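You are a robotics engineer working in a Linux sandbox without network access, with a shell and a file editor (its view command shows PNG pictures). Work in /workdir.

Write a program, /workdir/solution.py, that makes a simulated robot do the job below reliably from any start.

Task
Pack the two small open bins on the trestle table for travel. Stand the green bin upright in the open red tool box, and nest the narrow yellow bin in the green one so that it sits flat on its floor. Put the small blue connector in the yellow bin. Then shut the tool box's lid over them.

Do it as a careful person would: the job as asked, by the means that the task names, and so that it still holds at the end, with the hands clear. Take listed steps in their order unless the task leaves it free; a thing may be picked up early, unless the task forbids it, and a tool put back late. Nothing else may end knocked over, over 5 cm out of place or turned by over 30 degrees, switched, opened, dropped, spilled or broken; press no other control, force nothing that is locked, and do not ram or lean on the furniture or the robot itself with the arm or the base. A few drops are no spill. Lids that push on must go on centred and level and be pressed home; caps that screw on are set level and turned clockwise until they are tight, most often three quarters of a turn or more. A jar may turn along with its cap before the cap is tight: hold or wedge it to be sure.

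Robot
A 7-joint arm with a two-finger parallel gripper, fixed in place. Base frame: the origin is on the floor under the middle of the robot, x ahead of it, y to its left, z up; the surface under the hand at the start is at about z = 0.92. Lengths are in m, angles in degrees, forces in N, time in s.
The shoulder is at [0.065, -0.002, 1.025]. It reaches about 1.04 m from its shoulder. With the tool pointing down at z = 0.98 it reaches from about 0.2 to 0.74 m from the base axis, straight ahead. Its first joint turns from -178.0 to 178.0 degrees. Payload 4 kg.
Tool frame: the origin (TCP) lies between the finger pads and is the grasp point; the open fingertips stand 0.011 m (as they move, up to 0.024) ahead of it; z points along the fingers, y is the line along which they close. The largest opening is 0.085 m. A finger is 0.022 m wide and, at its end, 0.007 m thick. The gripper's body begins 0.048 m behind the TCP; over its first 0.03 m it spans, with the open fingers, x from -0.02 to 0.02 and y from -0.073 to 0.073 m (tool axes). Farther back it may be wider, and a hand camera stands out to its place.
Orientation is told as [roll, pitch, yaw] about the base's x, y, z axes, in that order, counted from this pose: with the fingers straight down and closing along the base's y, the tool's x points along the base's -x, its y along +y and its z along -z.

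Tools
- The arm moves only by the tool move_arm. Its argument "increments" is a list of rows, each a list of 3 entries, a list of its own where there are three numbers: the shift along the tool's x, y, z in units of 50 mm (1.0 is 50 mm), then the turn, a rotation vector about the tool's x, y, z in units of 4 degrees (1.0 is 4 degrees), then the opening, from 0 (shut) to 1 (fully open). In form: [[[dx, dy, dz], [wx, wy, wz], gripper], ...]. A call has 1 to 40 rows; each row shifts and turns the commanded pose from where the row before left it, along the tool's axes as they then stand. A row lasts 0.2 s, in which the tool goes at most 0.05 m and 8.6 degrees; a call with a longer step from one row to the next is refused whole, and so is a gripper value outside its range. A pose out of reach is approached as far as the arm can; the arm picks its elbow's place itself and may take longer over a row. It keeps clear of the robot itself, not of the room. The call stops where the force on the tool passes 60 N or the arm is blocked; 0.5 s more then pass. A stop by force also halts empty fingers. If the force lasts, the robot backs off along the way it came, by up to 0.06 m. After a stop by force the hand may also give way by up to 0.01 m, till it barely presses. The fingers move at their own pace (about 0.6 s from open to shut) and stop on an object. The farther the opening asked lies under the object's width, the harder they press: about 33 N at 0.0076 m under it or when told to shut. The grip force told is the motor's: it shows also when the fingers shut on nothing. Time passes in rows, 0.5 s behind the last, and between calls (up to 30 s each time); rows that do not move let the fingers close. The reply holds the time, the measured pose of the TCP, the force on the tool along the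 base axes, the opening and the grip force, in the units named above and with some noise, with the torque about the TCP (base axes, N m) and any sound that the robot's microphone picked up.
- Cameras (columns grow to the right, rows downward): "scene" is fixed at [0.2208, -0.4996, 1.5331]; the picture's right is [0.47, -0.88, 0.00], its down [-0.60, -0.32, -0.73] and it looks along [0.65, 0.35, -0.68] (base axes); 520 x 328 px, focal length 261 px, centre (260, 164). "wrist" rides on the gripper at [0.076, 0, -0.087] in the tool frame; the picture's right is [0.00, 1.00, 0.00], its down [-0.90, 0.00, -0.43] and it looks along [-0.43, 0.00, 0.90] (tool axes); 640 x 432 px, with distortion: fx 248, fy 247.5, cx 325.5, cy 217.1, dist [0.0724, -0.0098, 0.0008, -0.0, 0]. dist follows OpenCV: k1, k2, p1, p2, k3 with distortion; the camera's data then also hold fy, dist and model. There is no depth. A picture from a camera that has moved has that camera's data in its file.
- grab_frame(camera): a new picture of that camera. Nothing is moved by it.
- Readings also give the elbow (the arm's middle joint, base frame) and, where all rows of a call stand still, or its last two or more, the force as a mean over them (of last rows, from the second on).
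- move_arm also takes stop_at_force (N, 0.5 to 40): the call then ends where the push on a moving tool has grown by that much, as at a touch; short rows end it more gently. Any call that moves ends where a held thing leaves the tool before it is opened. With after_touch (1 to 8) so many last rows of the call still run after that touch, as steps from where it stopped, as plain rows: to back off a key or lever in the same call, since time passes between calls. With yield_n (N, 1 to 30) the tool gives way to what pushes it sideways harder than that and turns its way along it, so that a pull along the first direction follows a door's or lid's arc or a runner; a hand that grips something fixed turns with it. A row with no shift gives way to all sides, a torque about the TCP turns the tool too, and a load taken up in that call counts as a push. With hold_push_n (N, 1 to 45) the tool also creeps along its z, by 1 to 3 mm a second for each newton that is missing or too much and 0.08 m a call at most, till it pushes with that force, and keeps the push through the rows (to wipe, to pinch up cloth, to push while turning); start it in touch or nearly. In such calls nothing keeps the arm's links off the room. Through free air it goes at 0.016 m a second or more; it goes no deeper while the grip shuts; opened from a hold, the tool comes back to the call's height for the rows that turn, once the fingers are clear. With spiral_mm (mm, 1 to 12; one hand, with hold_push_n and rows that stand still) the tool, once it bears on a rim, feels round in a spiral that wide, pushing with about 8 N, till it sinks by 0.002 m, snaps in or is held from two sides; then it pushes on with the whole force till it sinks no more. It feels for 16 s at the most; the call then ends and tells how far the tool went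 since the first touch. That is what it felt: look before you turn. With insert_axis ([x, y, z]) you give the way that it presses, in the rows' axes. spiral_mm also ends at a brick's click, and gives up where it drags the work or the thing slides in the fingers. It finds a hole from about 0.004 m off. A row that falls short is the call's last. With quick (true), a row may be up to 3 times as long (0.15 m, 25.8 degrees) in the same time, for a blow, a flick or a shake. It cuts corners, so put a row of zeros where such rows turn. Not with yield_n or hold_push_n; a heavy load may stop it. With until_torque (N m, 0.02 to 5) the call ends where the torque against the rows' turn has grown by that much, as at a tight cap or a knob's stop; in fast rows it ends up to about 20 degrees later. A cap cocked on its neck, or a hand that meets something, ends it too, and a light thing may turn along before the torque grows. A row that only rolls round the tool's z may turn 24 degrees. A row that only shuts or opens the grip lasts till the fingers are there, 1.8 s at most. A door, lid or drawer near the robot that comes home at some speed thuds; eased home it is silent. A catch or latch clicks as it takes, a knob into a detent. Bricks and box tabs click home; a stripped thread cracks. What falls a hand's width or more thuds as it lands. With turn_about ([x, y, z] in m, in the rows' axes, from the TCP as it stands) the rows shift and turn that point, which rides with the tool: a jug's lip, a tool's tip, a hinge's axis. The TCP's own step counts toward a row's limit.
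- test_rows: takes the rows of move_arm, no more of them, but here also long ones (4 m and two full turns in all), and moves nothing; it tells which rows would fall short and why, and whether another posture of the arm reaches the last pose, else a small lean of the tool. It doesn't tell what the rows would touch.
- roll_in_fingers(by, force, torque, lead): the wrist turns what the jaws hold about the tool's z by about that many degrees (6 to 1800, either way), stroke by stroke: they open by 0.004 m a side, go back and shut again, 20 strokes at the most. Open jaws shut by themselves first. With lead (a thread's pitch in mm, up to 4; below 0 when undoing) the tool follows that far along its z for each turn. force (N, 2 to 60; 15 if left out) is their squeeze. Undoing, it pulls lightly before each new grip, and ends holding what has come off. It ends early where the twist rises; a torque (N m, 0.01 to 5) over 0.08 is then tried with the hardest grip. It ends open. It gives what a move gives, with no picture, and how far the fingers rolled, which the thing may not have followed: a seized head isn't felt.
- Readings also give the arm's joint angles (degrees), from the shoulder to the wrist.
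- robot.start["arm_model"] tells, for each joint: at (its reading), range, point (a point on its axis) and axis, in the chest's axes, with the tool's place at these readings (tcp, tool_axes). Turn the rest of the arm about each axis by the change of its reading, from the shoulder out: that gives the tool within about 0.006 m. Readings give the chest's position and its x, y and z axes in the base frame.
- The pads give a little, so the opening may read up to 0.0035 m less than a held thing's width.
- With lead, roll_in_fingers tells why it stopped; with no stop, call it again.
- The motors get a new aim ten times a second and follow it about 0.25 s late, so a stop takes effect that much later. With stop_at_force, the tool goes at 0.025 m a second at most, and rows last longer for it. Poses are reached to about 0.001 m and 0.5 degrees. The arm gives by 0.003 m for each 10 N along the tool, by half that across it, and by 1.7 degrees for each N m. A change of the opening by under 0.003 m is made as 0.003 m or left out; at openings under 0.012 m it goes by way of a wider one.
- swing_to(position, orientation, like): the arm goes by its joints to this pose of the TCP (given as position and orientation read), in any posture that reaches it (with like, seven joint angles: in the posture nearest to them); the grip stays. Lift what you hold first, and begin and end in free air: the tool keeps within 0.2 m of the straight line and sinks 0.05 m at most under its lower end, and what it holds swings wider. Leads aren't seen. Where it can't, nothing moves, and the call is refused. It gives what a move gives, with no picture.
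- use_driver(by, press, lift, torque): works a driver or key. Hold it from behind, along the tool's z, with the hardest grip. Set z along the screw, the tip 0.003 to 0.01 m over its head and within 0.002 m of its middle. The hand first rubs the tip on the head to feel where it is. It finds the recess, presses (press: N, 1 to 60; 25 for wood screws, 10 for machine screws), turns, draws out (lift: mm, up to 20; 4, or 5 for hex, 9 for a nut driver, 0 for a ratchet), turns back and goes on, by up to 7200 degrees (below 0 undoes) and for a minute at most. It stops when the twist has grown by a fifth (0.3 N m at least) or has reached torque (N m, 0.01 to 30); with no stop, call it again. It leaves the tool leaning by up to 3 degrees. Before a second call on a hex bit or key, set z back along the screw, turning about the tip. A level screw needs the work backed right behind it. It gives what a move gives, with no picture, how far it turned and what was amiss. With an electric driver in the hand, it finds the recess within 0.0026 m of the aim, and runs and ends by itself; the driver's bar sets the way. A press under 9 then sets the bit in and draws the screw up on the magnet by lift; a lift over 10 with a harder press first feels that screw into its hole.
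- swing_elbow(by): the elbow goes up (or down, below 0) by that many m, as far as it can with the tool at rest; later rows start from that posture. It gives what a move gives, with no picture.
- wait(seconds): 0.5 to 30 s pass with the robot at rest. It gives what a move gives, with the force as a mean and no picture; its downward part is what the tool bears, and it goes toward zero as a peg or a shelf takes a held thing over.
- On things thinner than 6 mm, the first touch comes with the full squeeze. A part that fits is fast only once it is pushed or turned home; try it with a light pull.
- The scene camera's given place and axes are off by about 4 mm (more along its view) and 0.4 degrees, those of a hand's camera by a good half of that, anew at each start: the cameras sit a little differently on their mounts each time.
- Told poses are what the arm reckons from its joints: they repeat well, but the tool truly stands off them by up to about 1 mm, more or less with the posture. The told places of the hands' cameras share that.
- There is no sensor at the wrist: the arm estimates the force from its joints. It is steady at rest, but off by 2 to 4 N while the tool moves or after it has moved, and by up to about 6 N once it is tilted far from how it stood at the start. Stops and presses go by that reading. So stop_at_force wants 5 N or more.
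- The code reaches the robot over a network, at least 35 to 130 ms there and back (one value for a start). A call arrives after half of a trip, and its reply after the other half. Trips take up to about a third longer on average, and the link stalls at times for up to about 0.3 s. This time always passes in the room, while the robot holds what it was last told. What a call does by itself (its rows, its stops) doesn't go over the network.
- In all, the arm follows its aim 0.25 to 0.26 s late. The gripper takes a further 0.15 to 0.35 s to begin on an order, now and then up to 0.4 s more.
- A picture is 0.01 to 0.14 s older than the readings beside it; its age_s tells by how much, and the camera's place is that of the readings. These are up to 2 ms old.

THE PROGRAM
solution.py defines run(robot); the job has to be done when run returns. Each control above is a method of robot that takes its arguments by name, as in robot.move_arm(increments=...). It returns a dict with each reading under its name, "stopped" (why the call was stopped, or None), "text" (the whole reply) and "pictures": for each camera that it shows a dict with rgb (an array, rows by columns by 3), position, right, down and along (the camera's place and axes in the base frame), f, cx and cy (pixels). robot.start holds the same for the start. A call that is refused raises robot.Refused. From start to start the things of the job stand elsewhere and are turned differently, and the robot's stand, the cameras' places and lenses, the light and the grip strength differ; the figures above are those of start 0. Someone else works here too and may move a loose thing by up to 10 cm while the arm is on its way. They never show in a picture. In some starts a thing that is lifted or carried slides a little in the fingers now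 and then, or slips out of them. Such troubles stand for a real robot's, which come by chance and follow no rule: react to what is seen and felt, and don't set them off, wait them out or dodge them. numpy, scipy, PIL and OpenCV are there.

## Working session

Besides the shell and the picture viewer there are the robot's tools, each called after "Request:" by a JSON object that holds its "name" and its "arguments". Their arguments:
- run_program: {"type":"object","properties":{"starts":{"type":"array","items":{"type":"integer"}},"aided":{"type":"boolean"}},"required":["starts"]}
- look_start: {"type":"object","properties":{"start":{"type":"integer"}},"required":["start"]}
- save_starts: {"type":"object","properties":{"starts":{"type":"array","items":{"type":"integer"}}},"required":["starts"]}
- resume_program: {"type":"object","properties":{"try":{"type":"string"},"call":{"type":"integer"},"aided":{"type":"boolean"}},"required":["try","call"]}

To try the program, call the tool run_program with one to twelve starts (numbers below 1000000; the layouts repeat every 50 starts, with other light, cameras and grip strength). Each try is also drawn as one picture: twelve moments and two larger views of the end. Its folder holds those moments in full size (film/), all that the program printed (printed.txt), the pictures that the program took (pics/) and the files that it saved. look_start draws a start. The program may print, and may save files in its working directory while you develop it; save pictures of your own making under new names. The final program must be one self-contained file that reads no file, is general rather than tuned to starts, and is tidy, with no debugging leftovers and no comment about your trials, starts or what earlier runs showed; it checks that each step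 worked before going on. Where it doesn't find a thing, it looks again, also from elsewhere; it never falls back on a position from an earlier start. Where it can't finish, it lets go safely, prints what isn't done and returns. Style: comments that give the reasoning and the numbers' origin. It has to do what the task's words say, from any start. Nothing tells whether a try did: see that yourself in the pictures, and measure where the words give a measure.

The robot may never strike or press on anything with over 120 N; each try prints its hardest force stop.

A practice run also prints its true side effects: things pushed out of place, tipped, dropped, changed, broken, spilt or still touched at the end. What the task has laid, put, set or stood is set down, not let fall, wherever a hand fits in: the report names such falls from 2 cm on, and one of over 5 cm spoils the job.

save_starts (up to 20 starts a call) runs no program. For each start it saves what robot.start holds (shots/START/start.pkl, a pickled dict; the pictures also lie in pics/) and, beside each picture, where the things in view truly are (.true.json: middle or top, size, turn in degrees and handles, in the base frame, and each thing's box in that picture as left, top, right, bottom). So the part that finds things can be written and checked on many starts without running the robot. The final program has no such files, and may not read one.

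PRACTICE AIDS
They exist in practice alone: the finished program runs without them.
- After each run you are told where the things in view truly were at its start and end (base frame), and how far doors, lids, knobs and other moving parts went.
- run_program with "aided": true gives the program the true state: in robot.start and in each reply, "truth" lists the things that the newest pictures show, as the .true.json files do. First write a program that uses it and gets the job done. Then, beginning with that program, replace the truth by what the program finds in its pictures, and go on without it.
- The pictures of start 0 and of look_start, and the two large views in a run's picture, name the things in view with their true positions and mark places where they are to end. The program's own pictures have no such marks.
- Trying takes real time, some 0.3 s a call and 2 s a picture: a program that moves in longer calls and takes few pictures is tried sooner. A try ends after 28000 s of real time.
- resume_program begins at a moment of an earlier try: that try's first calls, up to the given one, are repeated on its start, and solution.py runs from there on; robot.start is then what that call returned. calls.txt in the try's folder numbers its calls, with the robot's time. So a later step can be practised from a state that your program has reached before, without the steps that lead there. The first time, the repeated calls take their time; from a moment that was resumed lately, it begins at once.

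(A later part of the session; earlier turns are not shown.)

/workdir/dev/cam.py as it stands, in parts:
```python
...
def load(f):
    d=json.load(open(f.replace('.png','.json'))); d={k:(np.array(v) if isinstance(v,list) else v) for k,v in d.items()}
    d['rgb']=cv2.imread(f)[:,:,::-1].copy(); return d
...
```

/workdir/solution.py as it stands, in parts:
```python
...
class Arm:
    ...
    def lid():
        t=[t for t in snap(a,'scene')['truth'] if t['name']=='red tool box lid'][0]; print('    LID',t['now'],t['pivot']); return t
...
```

```bash
mkdir -p /workdir/dev/src; cd /workdir/dev/src
cat > 1_geo.py <<'E'
"""Packs two parts bins and a connector into the red tool box and shuts its lid.

Every thing is a small model made of convex solids. Its pose is found by laying
that model over the pictures: roughly by colour, then finely by its edges. The
same models tell where the hand has room. Each step measures before it acts,
measures again afterwards, and is repeated if the result is not what was meant.

Poses are 4x4 matrices in the base frame, lengths are in m and angles in
degrees. Only the models' dimensions, measured from close pictures, are in mm.
"""
import functools
import itertools

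import cv2
import numpy as np
from numpy.linalg import inv, norm
from scipy.spatial import ConvexHull
from scipy.spatial.transform import Rotation

MM = 0.001
X, Y, Z = np.eye(3)


class Setback(Exception):
    """A step did not go as planned; the text says what was seen or felt."""


# ------------------------------------------------------------------ geometry

def frame(place=(0, 0, 0), axes=np.eye(3)):
    pose = np.eye(4)
    pose[:3, :3], pose[:3, 3] = axes, place
    return pose


def turn(axis, degrees, about=np.zeros(3)):
    axes = Rotation.from_rotvec(np.radians(degrees) * axis).as_matrix()
    return frame(about - axes @ about, axes)


def twist(six):
    """A small move: three shifts, then a rotation vector in radians."""
    return frame(six[:3], Rotation.from_rotvec(six[3:]).as_matrix())


def apply(pose, points):
    return points @ pose[:3, :3].T + pose[:3, 3]


def rotation_vector(pose):
    return Rotation.from_matrix(pose[:3, :3]).as_rotvec(degrees=True)


def angle_between(a, b):
    return np.degrees(np.arctan2(norm(np.cross(a, b)), a @ b))


def heading(vector):
    return np.degrees(np.arctan2(vector[1], vector[0]))


def close(a, b, distance, degrees):
    step = inv(a) @ b
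    return norm(step[:3, 3]) < distance and norm(rotation_vector(step)) < degrees


def block(x0, x1, y0, y1, z0, z1):
    return np.array(list(itertools.product((x0, x1), (y0, y1), (z0, z1)))) * MM


def prism(x0, x1, section):
    section = np.array(section, float)
    section = section[ConvexHull(section).vertices]
    return np.array([(x, y, z) for x in (x0, x1) for y, z in section]) * MM


def faces_and_edges(corners, spacing):
    """A convex solid's face planes, points along its edges and their directions."""
    planes = ConvexHull(corners).equations
    planes = planes[np.unique(planes.round(5), axis=0, return_index=True)[1]]
    on = np.abs(corners @ planes[:, :3].T + planes[:, 3]) < 1e-6
    points, directions = [], []
    for i, j in itertools.combinations(range(len(corners)), 2):
        edge = corners[j] - corners[i]
        if (on[i] & on[j]).sum() >= 2:
            count = int(np.ceil(norm(edge) / spacing))
            points += [corners[i] + edge * (k + 0.5) / count for k in range(count)]
            directions += [edge / norm(edge)] * count
    return planes, np.array(points), np.array(directions)


class Shape:
    """A union of convex solids, each given by its corners."""

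    def __init__(self, solids, spacing=3 * MM):
        self.solids = solids
        self.corners = np.vstack(solids)
        self.planes, self.edges, directions = zip(*(faces_and_edges(s, spacing) for s in solids))
        self.points, self.directions = np.vstack(self.edges), np.vstack(directions)
        low, high = self.corners.min(0), self.corners.max(0)
        self.middle, self.size = (low + high) / 2, high - low
        # The silhouette is the hull of these points. Those between the corners
        # stand in for corners that lie behind a close camera.
        rim = self.corners[ConvexHull(self.corners).vertices]
        self.outline = np.vstack([rim, faces_and_edges(rim, 0.04)[1]])

    def cast(self, eye, rays):
        """At what multiple of each ray the shape is first met, and its normal there."""
        nearest, normals = np.full(len(rays), np.inf), np.zeros((len(rays), 3))
        for planes in self.planes:
            rate = rays @ planes[:, :3].T
            rate[np.abs(rate) < 1e-12] = 1e-12
            when = -(planes[:, :3] @ eye + planes[:, 3]) / rate
            entries = np.where(rate < 0, when, -np.inf)
            enter, leave = entries.max(1), np.where(rate > 0, when, np.inf).min(1)
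            hit = (enter < leave) & (enter > 0) & (enter < nearest)
            nearest[hit], normals[hit] = enter[hit], planes[entries[hit].argmax(1), :3]
        return nearest, normals

    def distance(self, points, limit):
        """How near the points come (never too high; below 0 inside), up to limit."""
        points = points[(np.abs(points - self.middle) < self.size / 2 + limit).all(1)]
        return min((points @ p[:, :3].T + p[:, 3]).max(1).min(initial=limit) for p in self.planes)


def clearance(shape, pose, things, limit=0.015):
    """The gap between a shape and some things. Solids that meet do so with an
    edge of one of them, so it is enough to test the edges both ways."""
    gap = limit
    for thing in things:
        relative = inv(thing.pose) @ pose
        gap = thing.shape.distance(apply(relative, shape.points), gap) if gap > 0 else gap
        gap = shape.distance(apply(inv(relative), thing.shape.points), gap) if gap > 0 else gap
    return gap


# -------------------------------------------------------------------- models

WALL = 4 * MM        # a bin's walls
BIN_FLOOR = 3 * MM
BOX_FLOOR = 7 * MM


def parts_bin(length, width, height, ledge_from, front):
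    """A stacking bin by its half length and half width, from the middle of its
    foot. The tall wall is at +y and the low one at -y. Both ends carry a ledge
    that stands 7 mm inward and 3 mm outward; the +x end has ribs below it."""
    body = length - 3
    solids = [block(-body, body, -width, width, 0, 3),
              block(-body, body, width - 4, width, 0, height),
              block(-body, body, -width, 4 - width, 0, front),
              block(body, length, ledge_from + 3, width - 3, 2, height - 4)]
    end = [(-width, 0), (width, 0), (width, height), (ledge_from, height), (-width, front - 2)]
    for side in (1, -1):
        solids += [prism(side * (body - 4), side * body, end),
                   block(side * (length - 14), side * length, ledge_from, width, height - 4, height)]
    return Shape(solids)


def tool_box():
    """The box from the middle of its foot, with the hinge at +y."""
    solids = [block(-160, 160, -100, 100, 0, 7),
              block(-45, 45, -120, -100, 40, 65),      # handle
              block(102, 162, -116, -102, 58, 82)]     # open latch
    for side in (1, -1):
        solids += [block(-160, 160, side * 93, side * 100, 0, 79),
                   block(side * 154.5, side * 160, -100, 100, 0, 79),
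                   block(-161.6, 161.6, side * 93, side * 101.7, 79, 87),
                   block(side * 154.5, side * 161.6, -101.7, 101.7, 79, 87)]
    return Shape(solids, 5 * MM)


def box_lid():
    """The shut lid from the middle of its hinge: a tray with a tab in front."""
    return Shape([block(-160, 160, -202, -2, 33, 39),
                  block(-160, 160, -202, -196, 2, 39), block(-160, 160, -8, -2, 2, 39),
                  block(-160, -154, -202, -2, 2, 39), block(154, 160, -202, -2, 2, 39),
                  block(-68, 2, -218, -202, 22, 30)], 5 * MM)


def connector():
    """A bevelled body with a narrower shroud on top."""
    bevelled = [(x, y) for a, b in ((11.5, 6), (8.5, 8.7)) for x in (a, -a) for y in (b, -b)]
    body = np.array([(x, y, z) for x, y in bevelled for z in (0, 12)]) * MM
    return Shape([body, block(-10.5, 10.5, -6.7, 6.7, 12, 24)], 1.5 * MM)


def fingertip(opening):
    """How far the fingertips stand ahead of the TCP: they ride on 57.5 mm links,
    which gives the robot's stated 0.011 m when open and 0.024 m when shut."""
    return np.sqrt(0.0575 ** 2 - (opening / 2 - 0.0057) ** 2) - 0.033


@functools.lru_cache(maxsize=None)
def hand(opening_mm):
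    """The gripper in the tool frame. The last three solids lie behind the camera."""
    h, tip = opening_mm / 2, fingertip(opening_mm * MM) / MM
    joint, crank = tip - 44.5, 0.8 * (1 - opening_mm / 85)
    knee = (30.6 + 31.5 * np.cos(crank) + 3.7 * np.sin(crank),
            -83.5 + 31.5 * np.sin(crank) - 3.7 * np.cos(crank))

    def link(half, *ends):
        return prism(-half, half, [(y + 7 * np.cos(a), z + 7 * np.sin(a))
                                   for y, z in ends for a in np.arange(6) * np.pi / 3])

    finger = [block(-11, 11, h, h + 7.5, tip - 37.5, tip),
              prism(-11, 11, [(h + 7, tip - 7.5), (h + 14, tip - 9.5), (h + 15, joint + 8), (h + 7, joint)]),
              link(13.5, (h + 7.5, joint), (h + 25, joint - 6.5)),
              link(19.5, (h + 7.5, joint), (13.2, -77.5)),
              link(11, (h + 25, joint - 6.5), knee),
              link(11, knee, (30.6, -83.5))]
    return Shape(finger + [solid * (1, -1, 1) for solid in finger] + [
        block(-30, 30, -38, 38, -140, -66),            # palm
        block(60, 100, -15, 15, -120, -70),            # camera
        block(-65, -30, -25, 25, -140, -75),           # plug housing
        block(-46, 80, -46, 46, -260, -125)], 5 * MM)  # wrist


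HINGE = frame((0, 0.102, 0.087))
LID_OPEN = 100     # the lid's stop


def lid_at(box_pose, degrees):
    return box_pose @ HINGE @ turn(X, -degrees)


class Thing:
    def __init__(self, name, colour, shape):
        self.name, self.colour, self.shape = name, colour, shape
        self.pose = None

    @property
    def middle(self):
        return apply(self.pose, self.shape.middle)

    def heights(self, pose=None):
        """Its lowest and highest point, where it is or at the given pose."""
        z = apply(self.pose if pose is None else pose, self.shape.corners)[:, 2]
        return z.min(), z.max()

E
cat > 2_vision.py <<'E'

# -------------------------------------------------------------------- vision

OTHER, TABLE, RED, YELLOW, GREEN, BLUE, HIDDEN = range(7)


def classify(rgb):
    """Labels the pixels by their colour ratios, which hardly change with shade."""
    smooth = cv2.GaussianBlur(rgb, (0, 0), 0.8)
    # Colour casts are under 10 %, so the brightest nearly grey pixels are white.
    grey = smooth[(smooth.min(2) > 0.75 * smooth.max(2)) & (smooth.min(2) > 120)]
    white = np.full(3, 220.0)
    if len(grey) > 2000:
        white = np.median(grey[grey.sum(1) >= np.median(grey.sum(1))], axis=0)
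    level = smooth / white
    r, g, b = np.log(level + 0.03).transpose(2, 0, 1)    # 0.03 calms the grain in the dark
    redness, blueness = r - g, b - g
    # The limits lie about half way between grey and each thing's measured ratios.
    label = np.full(r.shape, OTHER, np.uint8)
    label[(np.hypot(redness, blueness) < 0.3) & (level.min(2) > 0.3)] = TABLE
    label[(redness > 0.7) & (np.abs(blueness) < 0.45)] = RED
    label[(redness > 0) & (blueness < -0.55)] = YELLOW
    label[(redness < -0.17) & (blueness < -0.1)] = GREEN
    label[(blueness > 0.4) & (redness > -0.9)] = BLUE
    return label


class Camera:
    """Holds a camera's mounting error: its true pose, seen from the told one."""

    def __init__(self):
        self.error = np.eye(4)


class View:
    """One picture, freed of lens distortion and labelled by colour."""

    def __init__(self, shot, camera):
        self.camera = camera
        self.focal = np.array([shot["f"], shot.get("fy", shot["f"])])
        self.centre = np.array([shot["cx"], shot["cy"]])
        axes = np.array([shot["right"], shot["down"], shot["along"]]).T
        self.told = frame(shot["position"], Rotation.from_matrix(axes).as_matrix())
        lens = frame((*self.centre, 0), np.diag([*self.focal, 1]))[np.ix_((0, 1, 3), (0, 1, 3))]
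        bend = np.array(shot.get("dist", np.zeros(5)), float)
        rgb = shot["rgb"].astype(np.float32)
        self.rgb = cv2.undistort(rgb, lens, bend)
        self.label = classify(self.rgb)
        self.hidden = cv2.undistort(np.ones_like(rgb[..., 0]), lens, bend) < 0.99
        self.hide(self.hidden)

    @property
    def pose(self):
        return self.told @ self.camera.error

    def hide(self, mask):
        self.label[mask] = HIDDEN
        # Edges are searched for some pixels around, so they keep further off.
        self.hidden = cv2.dilate((self.label == HIDDEN).astype(np.uint8), np.ones((7, 7))) > 0

    def pixels(self, local):
        return local[:, :2] / np.maximum(local[:, 2:], 1e-3) * self.focal + self.centre

    def lookup(self, image, pixels, outside):
        column, row = np.rint(pixels).astype(int).T
        inside = (column >= 0) & (column < image.shape[1]) & (row >= 0) & (row < image.shape[0])
        values = np.full(len(pixels), outside, image.dtype)
        values[inside] = image[row[inside], column[inside]]
        return values

    def cover(self, outlines, pose):
        """The pixels that convex bodies cover, as a window and a mask within it."""
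        relative = inv(self.pose) @ pose
        hulls = []
        for outline in outlines:
            local = apply(relative, outline)
            local = local[local[:, 2] > 0.01]
            if len(local) > 2:
                hulls.append(cv2.convexHull(self.pixels(local).astype(np.float32))[:, 0])
        spread = np.vstack(hulls) if hulls else np.zeros((1, 2))
        size = self.label.shape[::-1]
        low = np.clip(spread.min(0), 0, size).astype(int)
        high = np.clip(spread.max(0) + 2, low, size).astype(int)
        mask = np.zeros((high - low)[::-1], np.uint8)
        for hull in hulls if mask.size else ():
            cv2.fillConvexPoly(mask, np.rint((hull - low) * 8).astype(np.int32), 1, shift=3)
        return (slice(low[1], high[1]), slice(low[0], high[0])), mask

    def hide_body(self, outlines, pose):
        window, mask = self.cover(outlines, pose)
        whole = np.zeros(self.label.shape, np.uint8)
        whole[window] = mask
        self.hide(cv2.dilate(whole, np.ones((7, 7))) > 0)

    def blobs(self, thing, height):
        """Where patches of the thing's colour and of about its size lie at a height."""
        mask = cv2.morphologyEx((self.label == thing.colour).astype(np.uint8),
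                                cv2.MORPH_CLOSE, np.ones((5, 5)))
        _, _, stats, centres = cv2.connectedComponentsWithStats(mask)
        eye = self.pose[:3, 3]
        for k in 1 + np.argsort(-stats[1:, cv2.CC_STAT_AREA])[:12]:
            ray = self.pose[:3, :3] @ np.append((centres[k] - self.centre) / self.focal, 1)
            if ray[2] < -0.15 and stats[k, cv2.CC_STAT_AREA] >= 12:
                depth = (height - eye[2]) / ray[2]
                area = stats[k, cv2.CC_STAT_AREA] * (depth / self.focal[0]) ** 2
                # It may be mostly hidden, or show its sides as well as its top.
                if 0.08 < area / np.prod(np.sort(thing.shape.size)[1:]) < 5:
                    yield eye + depth * ray


def colour_score(views, colour, outlines):
    """A function of the pose: own colour under the silhouette counts for it, bare
    table against it, and other colours, which may stand in front, a little against."""
    worth = np.full(HIDDEN + 1, -0.3, np.float32)
    worth[[colour, TABLE, HIDDEN]] = 1, -1, 0
    maps = [worth[view.label] for view in views]

    def score(pose):
        covers = (view.cover(outlines, pose) for view in views)
        return sum(float((m[window] * mask).sum()) for m, (window, mask) in zip(maps, covers))
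    return score


def climb(score, pose, moves, scales):
    """Hill climbing along some moves (twists in the thing's frame), in shrinking steps."""
    best = score(pose)
    for scale in scales:
        steps = [twist(sign * scale * move) for move in moves for sign in (1, -1)]
        for _ in range(20):
            value, step = max(((score(pose @ s), s) for s in steps), key=lambda pair: pair[0])
            if value <= best:
                break
            best, pose = value, pose @ step
    return best, pose


def find_edges(view, thing, others, reach):
    """Looks up to reach pixels to both sides of each visible model edge for the real
    one. Only two kinds of edge show in any light: the silhouette, and the border of
    an upward face, which is lit better than what lies beside it. Returns the model
    points, the pixels found, the edge normals and how many edges were looked for."""
    shape, relative = thing.shape, inv(view.pose) @ thing.pose
    eye = inv(relative)[:3, 3]
    local = apply(relative, shape.points)
    keep = np.flatnonzero((local[:, 2] > 0.02) & ~view.lookup(view.hidden, view.pixels(local), True))
    for body in (thing, *others):
        to_body = inv(body.pose) @ thing.pose
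        rays = (shape.points[keep] - eye) @ to_body[:3, :3].T
        free = body.shape.cast(apply(to_body, eye), rays)[0]
        keep = keep[free > 1 - (0.3 if body is thing else 2) * MM / norm(rays, axis=1)]
    points, rays = shape.points[keep], shape.points[keep] - eye
    pixels = view.pixels(local[keep])

    # What the rays one pixel to either side meet tells the kind of edge.
    aside = np.cross(rays, shape.directions[keep])
    aside *= (norm(rays, axis=1) / (norm(aside, axis=1) + 1e-12) / view.focal[0])[:, None]
    (depth_a, face_a), (depth_b, face_b) = shape.cast(eye, rays + aside), shape.cast(eye, rays - aside)
    solid_a, solid_b = np.isfinite(depth_a), np.isfinite(depth_b)
    top_a = (face_a @ thing.pose[2, :3] > 0.9) & (np.abs(depth_a - 1) < 0.03)
    top_b = (face_b @ thing.pose[2, :3] > 0.9) & (np.abs(depth_b - 1) < 0.03)
    rim = solid_a != solid_b
    use = rim | (solid_a & solid_b & (top_a != top_b))
    outward = aside * np.where(np.where(rim, solid_a, top_a), -1, 1)[:, None]
    points, pixels, outward, rim = points[use], pixels[use], outward[use], rim[use]
    if not len(points):
        return points, pixels, pixels, 0
    along = view.pixels(apply(relative, points + 1e-4 * shape.directions[keep][use])) - pixels
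    along /= norm(along, axis=1)[:, None] + 1e-12
    normals = along[:, ::-1] * (-1, 1)
    normals *= np.sign(((view.pixels(apply(relative, points + outward)) - pixels) * normals).sum(1))[:, None]

    # Colour profiles across the edge in half pixels, averaged along it against grain.
    offsets = np.arange(-reach - 1.5, reach + 1.51, 0.5)
    across = pixels[:, None] + offsets[:, None] * normals[:, None]
    profile = np.mean([cv2.remap(view.rgb, (across + k * along[:, None]).astype(np.float32), None,
                                 cv2.INTER_LINEAR, borderMode=cv2.BORDER_REPLICATE)
                       for k in range(-2, 3)], axis=0)
    change, offsets = profile[:, 3:] - profile[:, :-3], (offsets[3:] + offsets[:-3]) / 2
    strength = np.where(rim[:, None], norm(change, axis=2), np.maximum(-change.sum(2) / 3 ** 0.5, 0))
    best = (strength * np.exp(-0.5 * (offsets / reach) ** 2)).argmax(1).clip(1, len(offsets) - 2)
    before, peak, after = (strength[np.arange(len(best)), best + k] for k in (-1, 0, 1))
    offset = offsets[best] + 0.25 * (before - after) / np.minimum(before - 2 * peak + after, -1e-6)
    found = pixels + offset[:, None] * normals
    # A step of 8 grey levels is well above the averaged grain, and the thing's own
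    # colour must lie just inside it, which rules out shadows and neighbours.
    good = (peak > 8) & (peak >= before) & (peak >= after)
    good &= np.any([view.lookup(view.label, found - k * normals, HIDDEN) == thing.colour for k in (2, 4)], axis=0)
    return points[good], found[good], normals[good], len(points)


def freedom(shifts_mm, turns, about=np.zeros(3)):
    """How far a fit may move a thing along and about its own axes, as twists."""
    spins = np.diag(np.radians(turns))
    moves = np.vstack([np.hstack([np.diag(shifts_mm) * MM, np.zeros((3, 3))]),
                       np.hstack([np.cross(about, spins), spins])])
    return moves[norm(moves, axis=1) > 0]


STANDING = freedom((20, 20, 0.3), (0, 0, 10))
LOOSE = freedom((20, 20, 20), (10, 10, 10))
HINGED = freedom((0, 0, 0), (10, 0, 0))
MOUNT_PLAY = freedom((3, 3, 4), (0.3, 0.3, 0.3))    # the stated error of the hand's camera


def refine(views, moves, scenery, camera=None, reaches=(8, 5, 3, 2, 2)):
    """Fits things ({thing: its freedom}) to the edges in the views, by robust least
    squares; given a camera, its mounting error too. Returns for each thing the share
    and the number of its visible edge points that end within a pixel of a real edge."""
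    things = list(moves)
    bases = [moves[t] for t in things] + [MOUNT_PLAY if camera else np.zeros((0, 6))]
    ends = np.cumsum([0] + [len(basis) for basis in bases])
    starts = [t.pose for t in things] + [camera.error if camera else None]
    state = np.zeros(ends[-1])
    for reach in reaches:
        matches = [(k, view, find_edges(view, thing, [t for t in scenery if t is not thing], reach))
                   for k, thing in enumerate(things) for view in views]
        for _ in range(3):
            normal, pull = np.eye(len(state)), -state
            hits, tried = np.zeros(len(things)), np.zeros(len(things))
            for k, view, (points, found, normals, count) in matches:
                relative = inv(view.pose) @ things[k].pose
                local = apply(relative, points)
                miss = ((view.pixels(local) - found) * normals).sum(1)
                slope = normals * view.focal / local[:, 2:]
                slope = np.column_stack([slope, -(slope * local[:, :2]).sum(1) / local[:, 2]])
                own = slope @ relative[:3, :3]
                rows = np.zeros((len(points), len(state)))
                rows[:, ends[k]:ends[k + 1]] = np.hstack([own, np.cross(points, own)]) @ bases[k].T
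                rows[:, ends[-2]:] = -np.hstack([slope, np.cross(local, slope)]) @ bases[-1].T
                # Neighbouring points err alike, so each counts as if good to only 2 pixels.
                weight = 0.25 / (1 + (4 * miss / reach) ** 2)
                normal += rows.T @ (rows * weight[:, None])
                pull -= rows.T @ (weight * miss)
                hits[k] += (np.abs(miss) < 1).sum()
                tried[k] += count
            state = state + np.linalg.solve(normal, pull)
            for k, thing in enumerate(things):
                thing.pose = starts[k] @ twist(state[ends[k]:ends[k + 1]] @ bases[k])
            if camera:
                camera.error = starts[-1] @ twist(state[ends[-2]:] @ bases[-1])
    return {thing: (hits[k] / max(tried[k], 1), hits[k]) for k, thing in enumerate(things)}


def rough_poses(views, thing, level, lying=np.eye(4), outlines=None):
    """Poses on a level surface that explain the thing's colour in the views, best first."""
    shape = thing.shape
    score = colour_score(views, thing.colour, outlines or [shape.outline])
    bottom = apply(lying, shape.corners)[:, 2].min()
    middle = apply(lying, shape.middle)
    lying = frame((-middle[0], -middle[1], -bottom)) @ lying
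    seeds = []
    for place in (p for view in views for p in view.blobs(thing, level + middle[2] - bottom)):
        if norm(place[:2]) < 1 and all(norm(place - seed) > shape.size[0] / 4 for seed in seeds):
            seeds.append(place)

    def level_score(pose):
        return score(pose @ lying)

    moves = freedom(np.array([1, 1, 0]) * shape.size[0] / 8 / MM, (0, 0, 10))
    tries = [climb(level_score, frame((*seed[:2], level)) @ turn(Z, yaw), moves[:2], (1,))
             for seed in seeds for yaw in range(0, 360, 30)]
    tries = [climb(level_score, pose, moves, (1, 0.4, 0.15))
             for _, pose in sorted(tries, key=lambda pair: -pair[0])[:4]]
    poses = []
    for value, pose in sorted(tries, key=lambda pair: -pair[0]):
        if value > 0 and not any(close(pose @ lying, other, 0.01, 10) for other in poses):
            poses.append(pose @ lying)
    return poses

E
cat > 3_arm.py <<'E'

# ----------------------------------------------------------------------- arm

# From robot.start["arm_model"]: the shoulder, and the links from there to the TCP.
SHOULDER = np.array([0.06, 0, 1.025])
UPPER_ARM, FOREARM, WRIST = 0.4208, 0.3143, 0.3095
FULL_OPENING = 0.085
FINGERS_DOWN = np.diag([-1.0, 1.0, -1.0])


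def bearing(place):
    return heading(np.subtract(place, SHOULDER))


def tool_pose(place, spin, lean=np.zeros(3)):
    """Spin is the yaw counted from the arm's own bearing. With the elbow straight up
    the last joint stands at spin - 180, so a spin that stays between 0 and 360 never
    runs into that joint's stops. Lean (a rotation vector) then tips the tool."""
    yaw = Rotation.from_euler("z", spin + bearing(place), degrees=True)
    return frame(place, (Rotation.from_rotvec(lean, degrees=True) * yaw).as_matrix() @ FINGERS_DOWN)


def tool_parts(pose):
    """The place, spin and lean of a tool pose."""
    axis = np.cross(-Z, pose[:3, 2])
    lean = axis / (norm(axis) + 1e-12) * angle_between(-Z, pose[:3, 2])
    yaw = heading(-Rotation.from_rotvec(-lean, degrees=True).apply(pose[:3, 0]))
    return pose[:3, 3], (yaw - bearing(pose[:3, 3])) % 360, lean


def outward_axis(place):
    """A turn about this axis points the fingers away from the robot, which adds reach."""
    return apply(turn(Z, bearing(place)), -Y)


def reachable(pose):
    """Keeps 0.01 m inside the outstretched arm and some degrees off the joints' stops."""
    wrist = pose[:3, 3] - WRIST * pose[:3, 2] - SHOULDER
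    span = norm(wrist)
    if not (0.27 < span < UPPER_ARM + FOREARM - 0.011 and 15 < tool_parts(pose)[1] < 345):
        return False
    along = wrist / span
    up = Z - along * along[2]
    part = (UPPER_ARM ** 2 - FOREARM ** 2 + span ** 2) / (2 * span)
    elbow = part * along + np.sqrt(UPPER_ARM ** 2 - part ** 2) * up / norm(up)
    return angle_between(wrist - elbow, pose[:3, 2]) < 114


def within_reach(pose):
    """The pose, leaned outward about the TCP as little as the arm needs."""
    place = pose[:3, 3]
    leaned = (turn(outward_axis(place), degrees, place) @ pose for degrees in range(40))
    return next(filter(reachable, leaned), pose)


class Arm:
    """Moves the tool through poses. Rows count from the commanded pose, which the
    readings miss by up to a millimetre, so that pose is kept here as the aim."""

    def __init__(self, robot):
        self.robot = robot
        self.opening = FULL_OPENING
        self.note(robot.start)
        self.aim = self.pose

    def note(self, reply):
        axes = Rotation.from_euler("xyz", reply["orientation"], degrees=True).as_matrix()
        self.pose = frame(reply["position"], axes @ FINGERS_DOWN)
        self.width = reply["grip_width"]
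        self.stopped = reply.get("stopped")

    def row(self, start, end):
        step = inv(start) @ end
        return [(step[:3, 3] / 0.05).tolist(), (rotation_vector(step) / 4).tolist(),
                self.opening / FULL_OPENING]

    def move(self, *goals, pace=0.035, touch=None):
        """Goes through the goals, at most pace m a row; tells whether it got there.
        With touch it stops at a push of that many N."""
        poses = [self.aim]
        for goal in goals:
            start, end = tool_parts(poses[-1]), tool_parts(goal)
            # A degree moves the far end of a held bin by 3 mm; 7.5 keeps under a row's limit.
            degrees = abs(end[1] - start[1]) + abs(bearing(end[0]) - bearing(start[0])) + norm(end[2] - start[2])
            count = int(max(norm(end[0] - start[0]) / pace, degrees / min(pace / 0.003, 7.5))) + 1
            poses += [tool_pose(*(a + (b - a) * k / count for a, b in zip(start, end)))
                      for k in range(1, count + 1)]
        options = {"stop_at_force": touch} if touch else {}
        for first in range(0, len(poses) - 1, 40):
            part = poses[first:first + 41]
            rows = [self.row(a, b) for a, b in zip(part, part[1:])]
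            self.note(self.robot.move_arm(increments=rows, **options))
            if self.stopped or not close(self.pose, part[-1], 0.004, 2):
                self.aim = self.pose
                return False
            self.aim = part[-1]
        return True

    def go(self, *goals, **how):
        if not self.move(*goals, **how):
            raise Setback(self.stopped or "the arm fell short of its aim")

    def grip(self, opening):
        self.opening = opening
        self.note(self.robot.move_arm(increments=[self.row(self.aim, self.aim)] * 2))

    def swing(self, goal):
        """Goes to a fingers-down pose by the joints, into the posture with the elbow straight up."""
        place, spin, _ = tool_parts(goal)
        self.note(self.robot.swing_to(position=place.tolist(), orientation=[0, 0, spin + bearing(place)],
                                      like=[bearing(place), 5, 0, 85, 0, 90, spin - 180]))
        self.aim = goal if close(self.pose, goal, 0.004, 2) else self.pose

E
cat > ../devwrap.py <<'E'


# ---- development wrapper (not part of the final program)
import pickle as _pickle, traceback as _tb
_run = run
LOG = []
class _Spy:
    def __init__(s, r):
        s.r, s.start, s.Refused = r, r.start, r.Refused
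        LOG.append(('start', {}, r.start))
    def __getattr__(s, n):
        def f(**k):
            try:
                out = getattr(s.r, n)(**k)
            except Exception as e:
                LOG.append((n, k, {'refused': str(e)})); raise
            LOG.append((n, k, out)); return out
        return f
def run(robot):
    try:
        _run(_Spy(robot))
    except Exception:
        print(_tb.format_exc()[-900:])
    finally:
        _pickle.dump(LOG, open('log.pkl', 'wb'))
        if 'TRACE' in globals(): open('trace.txt', 'w').write('\n'.join(TRACE))
E
cat > ../survey_job.py <<'E'

CAMERA_ON_TOOL = None
def run(robot):
    arm = Arm(robot)
    scene, wrist = Camera(), Camera()
    views = [View(robot.start['pictures']['scene'], scene), View(robot.start['pictures']['wrist'], wrist)]
    views[1].hide_body(hand(85).edges[:-3], arm.pose)
    box = Thing('box', RED, tool_box()); lid = box_lid()
    box.pose = rough_poses(views, box, 0.92, outlines=[box.shape.outline, apply(lid_at(np.eye(4), 100), lid.outline)])[0]
    print(box.pose[:3, 3].round(3), round(heading(box.pose[:3, 0]), 1))
    arm.swing(tool_pose(arm.pose[:3, 3] + 0.04 * Z, 40))
    place = apply(box.pose, np.array([0.04, -0.28, 0.25]))
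    arm.opening = 0.024
    for spin in (40, 110, 180, 270):
        arm.go(tool_pose(place, spin, outward_axis(place) * (15 if spin == 180 else 0)))
        robot.grab_frame(camera='wrist')
    robot.grab_frame(camera='scene')
E
cd ..; cat > t6.py <<'E'
import time,pickle,json,sys
exec(open('src/1_geo.py').read()+open('src/2_vision.py').read()+open('src/3_arm.py').read())
box = Thing('box', RED, tool_box()); lid = box_lid()
for s in range(30):
    st=pickle.load(open(f'../shots/{s}/start.pkl','rb')); t0=time.time()
    class R: start=st
    arm=Arm(R)
    views = [View(st['pictures']['scene'], Camera()), View(st['pictures']['wrist'], Camera())]
    views[1].hide_body(hand(85).edges[:-3], arm.pose)
    P=rough_poses(views, box, 0.92, outlines=[box.shape.outline, apply(lid_at(np.eye(4), 100), lid.outline)])
    t=[t for t in json.load(open(f'../shots/{s}/pics/000_scene.true.json'))['things'] if t['name']=='red tool box lid'][0]
    print(s,[(((p@HINGE)[:2,3]-t['pivot'][:2]).round(3).tolist(),round(float(heading(p[:3,0])-heading(-np.array(t['axis']))),1)) for p in P],round(time.time()-t0,1))
E
python t6.py
```

```text
0 [([0.002, -0.001], -0.5)] 0.5
1 [([0.002, 0.012], -0.5)] 0.5
2 [([0.001, 0.0], -0.5)] 0.4
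3 [([0.003, -0.007], -0.0)] 0.4
4 [([0.008, 0.003], -4.0)] 0.5
5 [([0.006, 0.005], -1.0), ([-0.039, -0.052], -88.5)] 0.4
6 [([0.003, -0.001], 0.5)] 0.4
7 [([0.003, 0.006], -0.0), ([0.011, 0.005], -4.5)] 0.4
8 [([-0.006, 0.01], -2.0)] 0.5
9 [([0.011, 0.004], -4.5)] 0.5
10 [([0.014, -0.004], -5.5), ([-0.002, 0.008], -0.0), ([-0.055, 0.067], 94.0)] 0.5
11 [([0.005, 0.012], -0.5)] 0.6
12 [([0.006, 0.005], -0.0)] 0.5
13 [([-0.005, 0.002], 1.0), ([0.008, -0.002], -6.0)] 0.5
14 [([0.003, 0.001], -0.0)] 0.5
15 [([0.006, 0.003], -1.5), ([-0.013, 0.057], 80.0)] 0.5
16 [([0.003, 0.003], -0.5)] 0.5
17 [([0.007, 0.007], -1.5)] 0.4
18 [([-0.002, 0.006], -0.0)] 0.5
19 [([0.004, 0.006], -1.0), ([-0.043, 0.056], 91.0), ([-0.015, 0.076], 78.5)] 0.4
20 [([0.001, 0.006], -0.0)] 0.4
21 [([0.003, 0.012], -0.0)] 0.4
22 [([-0.003, 0.012], -0.0)] 0.5
23 [([0.014, -0.003], -5.5)] 0.5
24 [([0.006, 0.008], -0.0)] 0.4
25 [([0.005, 0.003], -1.0), ([0.016, 0.007], -7.5), ([0.012, 0.0], -6.0)] 0.4
26 [([0.001, 0.01], -1.5), ([-0.204, 0.007], 178.5)] 0.4
27 [([0.002, 0.005], -0.0), ([-0.034, 0.043], 87.5)] 0.5
28 [([-0.001, 0.003], -0.0)] 0.5
29 [([0.005, 0.0], -0.0)] 0.4
```

```bash
cd /workdir/dev; cat src/1_geo.py src/2_vision.py src/3_arm.py survey_job.py devwrap.py > ../solution.py
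```

```text
(no output)
```

Request:
{"name": "run_program", "arguments": {"starts": [2,8,15,18,27], "aided": true}}

```text
start 2: the program ran to its end; ended at 18 s after 10 calls; force stops 0; side effects: none; picture: runs/008_start2/film.png
truly, at the start (base frame, m): parts bin middle [0.403, 0.154, 0.96], turned -83.0 degrees; red tool box inside top [0.68, 0.0, 0.927], turned -90.0 degrees; parts bin middle [0.392, -0.073, 0.947], turned 159.0 degrees; battery connector middle [0.522, -0.183, 0.932], turned -160.0 degrees; red tool box lid middle [0.828, 0.0, 1.105], turned to 100.0 degrees (shut 0.0, open 100.0); red tool box latch middle [0.57, -0.135, 0.994], turned to 80.0 degrees (shut 0.0, open 80.0); battery lead middle [0.321, -0.269, 0.93], turned -90.0 degrees; satellite antenna middle [0.44, -0.3, 0.949], turned -90.0 degrees; red tool box middle [0.67, 0.0, 0.964], turned -90.0 degrees; hexacopter fifth motor middle [0.629, 0.252, 1.039], turned to 0.0 degrees (shut 0.0, open 360.0); hexacopter fourth motor middle [0.274, 0.361, 1.044], turned to 0.0 degrees (shut 0.0, open 360.0); right folding arm middle [0.331, 0.405, 1.193], turned to -0.0 degrees (shut 0.0, open 70.0)
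truly, at the end (base frame, m): parts bin middle [0.403, 0.154, 0.96], turned -83.0 degrees; red tool box inside top [0.68, 0.0, 0.927], turned -90.0 degrees; parts bin middle [0.392, -0.073, 0.947], turned 159.0 degrees; battery connector middle [0.522, -0.183, 0.932], turned -160.0 degrees; red tool box lid middle [0.828, 0.0, 1.105], turned to 100.0 degrees (shut 0.0, open 100.0); red tool box latch middle [0.57, -0.135, 0.994], turned to 80.0 degrees (shut 0.0, open 80.0); satellite antenna middle [0.44, -0.3, 0.949], turned -90.0 degrees; battery lead middle [0.321, -0.269, 0.93], turned -90.0 degrees; red tool box middle [0.67, 0.0, 0.964], turned -90.0 degrees; far right folding arm middle [0.606, 0.313, 1.195], turned to -0.0 degrees (shut 0.0, open 72.0); hexacopter fourth motor middle [0.274, 0.361, 1.044], turned to 0.0 degrees (shut 0.0, open 360.0); right folding arm middle [0.331, 0.405, 1.193], turned to -0.0 degrees (shut 0.0, open 70.0)
truly, parts that move: red tool box lid turns from 0 (shut) to 100 (open) degrees: 100 at the start, 100 to 100 on the way, 100 at the end; red tool box latch turns from 0 (shut) to 80 (open) degrees: 80 at the start, 80 to 80 on the way, 80 at the end; hexacopter fifth motor turns from 0 (shut) to 360 (open) degrees: 0 at the start, 0 to 0 on the way, 0 at the end; hexacopter fourth motor turns from 0 (shut) to 360 (open) degrees: 0 at the start, 0 to 0 on the way, 0 at the end; right folding arm turns from 0 (shut) to 70 (open) degrees: -0 at the start, -0 to -0 on the way, -0 at the end; far right folding arm turns from 0 (shut) to 72 (open) degrees: -0 at the start, -0 to -0 on the way, -0 at the end
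[0.681 0.001 0.92 ] -90.5

start 8: the program ran to its end; ended at 19 s after 10 calls; force stops 0; side effects: none; picture: runs/008_start8/film.png
truly, at the start (base frame, m): parts bin middle [0.342, 0.338, 0.96], turned -32.0 degrees; parts bin middle [0.535, 0.153, 0.947], turned -130.0 degrees; red tool box lid middle [0.691, 0.55, 1.105], turned to 100.0 degrees (shut 0.0, open 100.0); battery lead middle [0.523, 0.002, 0.93], turned -45.0 degrees; satellite antenna middle [0.629, 0.064, 0.949], turned -45.0 degrees; red tool box latch middle [0.605, 0.272, 0.994], turned to 80.0 degrees (shut 0.0, open 80.0)
truly, at the end (base frame, m): parts bin middle [0.342, 0.338, 0.96], turned -32.0 degrees; red tool box inside top [0.587, 0.445, 0.927], turned -45.0 degrees; parts bin middle [0.535, 0.153, 0.947], turned -130.0 degrees; battery connector middle [0.659, 0.235, 0.932], turned -140.0 degrees; red tool box lid middle [0.691, 0.55, 1.105], turned to 100.0 degrees (shut 0.0, open 100.0); red tool box latch middle [0.605, 0.272, 0.994], turned to 80.0 degrees (shut 0.0, open 80.0); red tool box middle [0.58, 0.438, 0.964], turned -45.0 degrees; satellite antenna middle [0.629, 0.064, 0.949], turned -45.0 degrees; battery lead middle [0.523, 0.002, 0.93], turned -45.0 degrees; far right folding arm middle [0.313, 0.614, 1.195], turned to -0.0 degrees (shut 0.0, open 72.0); hexacopter fourth motor middle [0.045, 0.414, 1.044], turned to 0.0 degrees (shut 0.0, open 360.0); right folding arm middle [0.054, 0.485, 1.193], turned to -0.0 degrees (shut 0.0, open 70.0)
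truly, parts that move: red tool box lid turns from 0 (shut) to 100 (open) degrees: 100 at the start, 100 to 100 on the way, 100 at the end; red tool box latch turns from 0 (shut) to 80 (open) degrees: 80 at the start, 80 to 80 on the way, 80 at the end; far right folding arm turns from 0 (shut) to 72 (open) degrees: -0 at the start, -0 to -0 on the way, -0 at the end; right folding arm turns from 0 (shut) to 70 (open) degrees: -0 at the start, -0 to -0 on the way, -0 at the end; hexacopter fifth motor turns from 0 (shut) to 360 (open) degrees: 0 at the start, 0 to 0 on the way, 0 at the end; hexacopter fourth motor turns from 0 (shut) to 360 (open) degrees: 0 at the start, 0 to 0 on the way, 0 at the end
[0.578 0.459 0.92 ] -47.0

start 15: the program ran to its end; ended at 14 s after 10 calls; force stops 0; side effects: none; picture: runs/008_start15/film.png
truly, at the start (base frame, m): parts bin middle [0.448, -0.024, 0.96], turned 1.0 degrees; red tool box inside top [0.68, -0.1, 0.927], turned -90.0 degrees; parts bin middle [0.369, -0.214, 0.947], turned -39.0 degrees; battery connector middle [0.564, -0.426, 0.932], turned -152.0 degrees; red tool box lid middle [0.828, -0.1, 1.105], turned to 100.0 degrees (shut 0.0, open 100.0); red tool box latch middle [0.57, -0.235, 0.994], turned to 80.0 degrees (shut 0.0, open 80.0); red tool box middle [0.67, -0.1, 0.964], turned -90.0 degrees; hexacopter fifth motor middle [0.629, 0.152, 1.039], turned to 0.0 degrees (shut 0.0, open 360.0); satellite antenna middle [0.44, -0.4, 0.949], turned -90.0 degrees; far right folding arm middle [0.606, 0.213, 1.195], turned to -0.0 degrees (shut 0.0, open 72.0); battery lead middle [0.321, -0.369, 0.93], turned -90.0 degrees; hexacopter fourth motor middle [0.274, 0.261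, 1.044], turned to 0.0 degrees (shut 0.0, open 360.0); right folding arm middle [0.331, 0.305, 1.193], turned to -0.0 degrees (shut 0.0, open 70.0)
truly, at the end (base frame, m): parts bin middle [0.448, -0.024, 0.96], turned 1.0 degrees; red tool box inside top [0.68, -0.1, 0.927], turned -90.0 degrees; parts bin middle [0.369, -0.214, 0.947], turned -39.0 degrees; battery connector middle [0.564, -0.426, 0.932], turned -152.0 degrees; red tool box lid middle [0.828, -0.1, 1.105], turned to 100.0 degrees (shut 0.0, open 100.0); red tool box latch middle [0.57, -0.235, 0.994], turned to 80.0 degrees (shut 0.0, open 80.0); satellite antenna middle [0.44, -0.4, 0.949], turned -90.0 degrees; red tool box middle [0.67, -0.1, 0.964], turned -90.0 degrees; battery lead middle [0.321, -0.369, 0.93], turned -90.0 degrees; far right folding arm middle [0.606, 0.213, 1.195], turned to -0.0 degrees (shut 0.0, open 72.0); hexacopter fourth motor middle [0.274, 0.261, 1.044], turned to 0.0 degrees (shut 0.0, open 360.0); right folding arm middle [0.331, 0.305, 1.193], turned to -0.0 degrees (shut 0.0, open 70.0)
truly, parts that move: red tool box lid turns from 0 (shut) to 100 (open) degrees: 100 at the start, 100 to 100 on the way, 100 at the end; red tool box latch turns from 0 (shut) to 80 (open) degrees: 80 at the start, 80 to 80 on the way, 80 at the end; hexacopter fifth motor turns from 0 (shut) to 360 (open) degrees: 0 at the start, 0 to 0 on the way, 0 at the end; far right folding arm turns from 0 (shut) to 72 (open) degrees: -0 at the start, -0 to -0 on the way, -0 at the end; hexacopter fourth motor turns from 0 (shut) to 360 (open) degrees: 0 at the start, 0 to 0 on the way, 0 at the end; right folding arm turns from 0 (shut) to 70 (open) degrees: -0 at the start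, -0 to -0 on the way, -0 at the end
[ 0.686 -0.094  0.92 ] -91.5

start 18: the program ran to its end; ended at 28 s after 10 calls; force stops 0; side effects: none; picture: runs/008_start18/film.png
truly, at the start (base frame, m): parts bin middle [0.438, 0.099, 0.96], turned 88.0 degrees; red tool box inside top [0.68, 0.0, 0.927], turned -90.0 degrees; parts bin middle [0.414, -0.055, 0.947], turned -180.0 degrees; battery connector middle [0.602, -0.261, 0.932], turned 62.0 degrees; red tool box lid middle [0.828, 0.0, 1.105], turned to 100.0 degrees (shut 0.0, open 100.0); red tool box latch middle [0.57, -0.135, 0.994], turned to 80.0 degrees (shut 0.0, open 80.0); battery lead middle [0.321, -0.269, 0.93], turned -90.0 degrees; satellite antenna middle [0.44, -0.3, 0.949], turned -90.0 degrees; red tool box middle [0.67, 0.0, 0.964], turned -90.0 degrees; hexacopter fifth motor middle [0.629, 0.252, 1.039], turned to 0.0 degrees (shut 0.0, open 360.0); hexacopter fourth motor middle [0.274, 0.361, 1.044], turned to 0.0 degrees (shut 0.0, open 360.0); far right folding arm middle [0.606, 0.313, 1.195], turned to -0.0 degrees (shut 0.0, open 72.0); right folding arm middle [0.331, 0.405, 1.193], turned to -0.0 degrees (shut 0.0, open 70.0)
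truly, at the end (base frame, m): parts bin middle [0.438, 0.099, 0.96], turned 88.0 degrees; red tool box inside top [0.68, 0.0, 0.927], turned -90.0 degrees; parts bin middle [0.414, -0.055, 0.947], turned -180.0 degrees; battery connector middle [0.602, -0.261, 0.932], turned 62.0 degrees; red tool box lid middle [0.828, 0.0, 1.105], turned to 100.0 degrees (shut 0.0, open 100.0); red tool box latch middle [0.57, -0.135, 0.994], turned to 80.0 degrees (shut 0.0, open 80.0); satellite antenna middle [0.44, -0.3, 0.949], turned -90.0 degrees; battery lead middle [0.321, -0.269, 0.93], turned -90.0 degrees; red tool box middle [0.67, 0.0, 0.964], turned -90.0 degrees; far right folding arm middle [0.606, 0.313, 1.195], turned to -0.0 degrees (shut 0.0, open 72.0); hexacopter fourth motor middle [0.274, 0.361, 1.044], turned to 0.0 degrees (shut 0.0, open 360.0); right folding arm middle [0.331, 0.405, 1.193], turned to -0.0 degrees (shut 0.0, open 70.0)
truly, parts that move: red tool box lid turns from 0 (shut) to 100 (open) degrees: 100 at the start, 100 to 100 on the way, 100 at the end; red tool box latch turns from 0 (shut) to 80 (open) degrees: 80 at the start, 80 to 80 on the way, 80 at the end; hexacopter fifth motor turns from 0 (shut) to 360 (open) degrees: 0 at the start, 0 to 0 on the way, 0 at the end; hexacopter fourth motor turns from 0 (shut) to 360 (open) degrees: 0 at the start, 0 to 0 on the way, 0 at the end; far right folding arm turns from 0 (shut) to 72 (open) degrees: -0 at the start, -0 to -0 on the way, -0 at the end; right folding arm turns from 0 (shut) to 70 (open) degrees: -0 at the start, -0 to -0 on the way, -0 at the end
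[0.678 0.006 0.92 ] -90.0

start 27: the program ran to its end; ended at 14 s after 10 calls; force stops 0; side effects: none; picture: runs/008_start27/film.png
truly, at the start (base frame, m): parts bin middle [0.346, 0.024, 0.96], turned 86.0 degrees; red tool box inside top [0.68, -0.1, 0.927], turned -90.0 degrees; parts bin middle [0.431, -0.17, 0.947], turned 20.0 degrees; battery connector middle [0.47, -0.274, 0.932], turned 36.0 degrees; red tool box lid middle [0.828, -0.1, 1.105], turned to 100.0 degrees (shut 0.0, open 100.0); red tool box latch middle [0.57, -0.235, 0.994], turned to 80.0 degrees (shut 0.0, open 80.0); red tool box middle [0.67, -0.1, 0.964], turned -90.0 degrees; hexacopter fifth motor middle [0.629, 0.152, 1.039], turned to 0.0 degrees (shut 0.0, open 360.0); far right folding arm middle [0.606, 0.213, 1.195], turned to -0.0 degrees (shut 0.0, open 72.0); satellite antenna middle [0.44, -0.4, 0.949], turned -90.0 degrees; battery lead middle [0.321, -0.369, 0.93], turned -90.0 degrees; hexacopter fourth motor middle [0.274, 0.261, 1.044], turned to 0.0 degrees (shut 0.0, open 360.0); right folding arm middle [0.331, 0.305, 1.193], turned to -0.0 degrees (shut 0.0, open 70.0)
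truly, at the end (base frame, m): parts bin middle [0.346, 0.024, 0.96], turned 86.0 degrees; red tool box inside top [0.68, -0.1, 0.927], turned -90.0 degrees; parts bin middle [0.431, -0.17, 0.947], turned 20.0 degrees; battery connector middle [0.47, -0.274, 0.932], turned 36.0 degrees; red tool box lid middle [0.828, -0.1, 1.105], turned to 100.0 degrees (shut 0.0, open 100.0); red tool box latch middle [0.57, -0.235, 0.994], turned to 80.0 degrees (shut 0.0, open 80.0); satellite antenna middle [0.44, -0.4, 0.949], turned -90.0 degrees; battery lead middle [0.321, -0.369, 0.93], turned -90.0 degrees; red tool box middle [0.67, -0.1, 0.964], turned -90.0 degrees; far right folding arm middle [0.606, 0.213, 1.195], turned to -0.0 degrees (shut 0.0, open 72.0); hexacopter fourth motor middle [0.274, 0.261, 1.044], turned to 0.0 degrees (shut 0.0, open 360.0); right folding arm middle [0.331, 0.305, 1.193], turned to -0.0 degrees (shut 0.0, open 70.0)
truly, parts that move: red tool box lid turns from 0 (shut) to 100 (open) degrees: 100 at the start, 100 to 100 on the way, 100 at the end; red tool box latch turns from 0 (shut) to 80 (open) degrees: 80 at the start, 80 to 80 on the way, 80 at the end; hexacopter fifth motor turns from 0 (shut) to 360 (open) degrees: 0 at the start, 0 to 0 on the way, 0 at the end; far right folding arm turns from 0 (shut) to 72 (open) degrees: -0 at the start, -0 to -0 on the way, -0 at the end; hexacopter fourth motor turns from 0 (shut) to 360 (open) degrees: 0 at the start, 0 to 0 on the way, 0 at the end; right folding arm turns from 0 (shut) to 70 (open) degrees: -0 at the start, -0 to -0 on the way, -0 at the end
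[ 0.682 -0.095  0.92 ] -90.0
```

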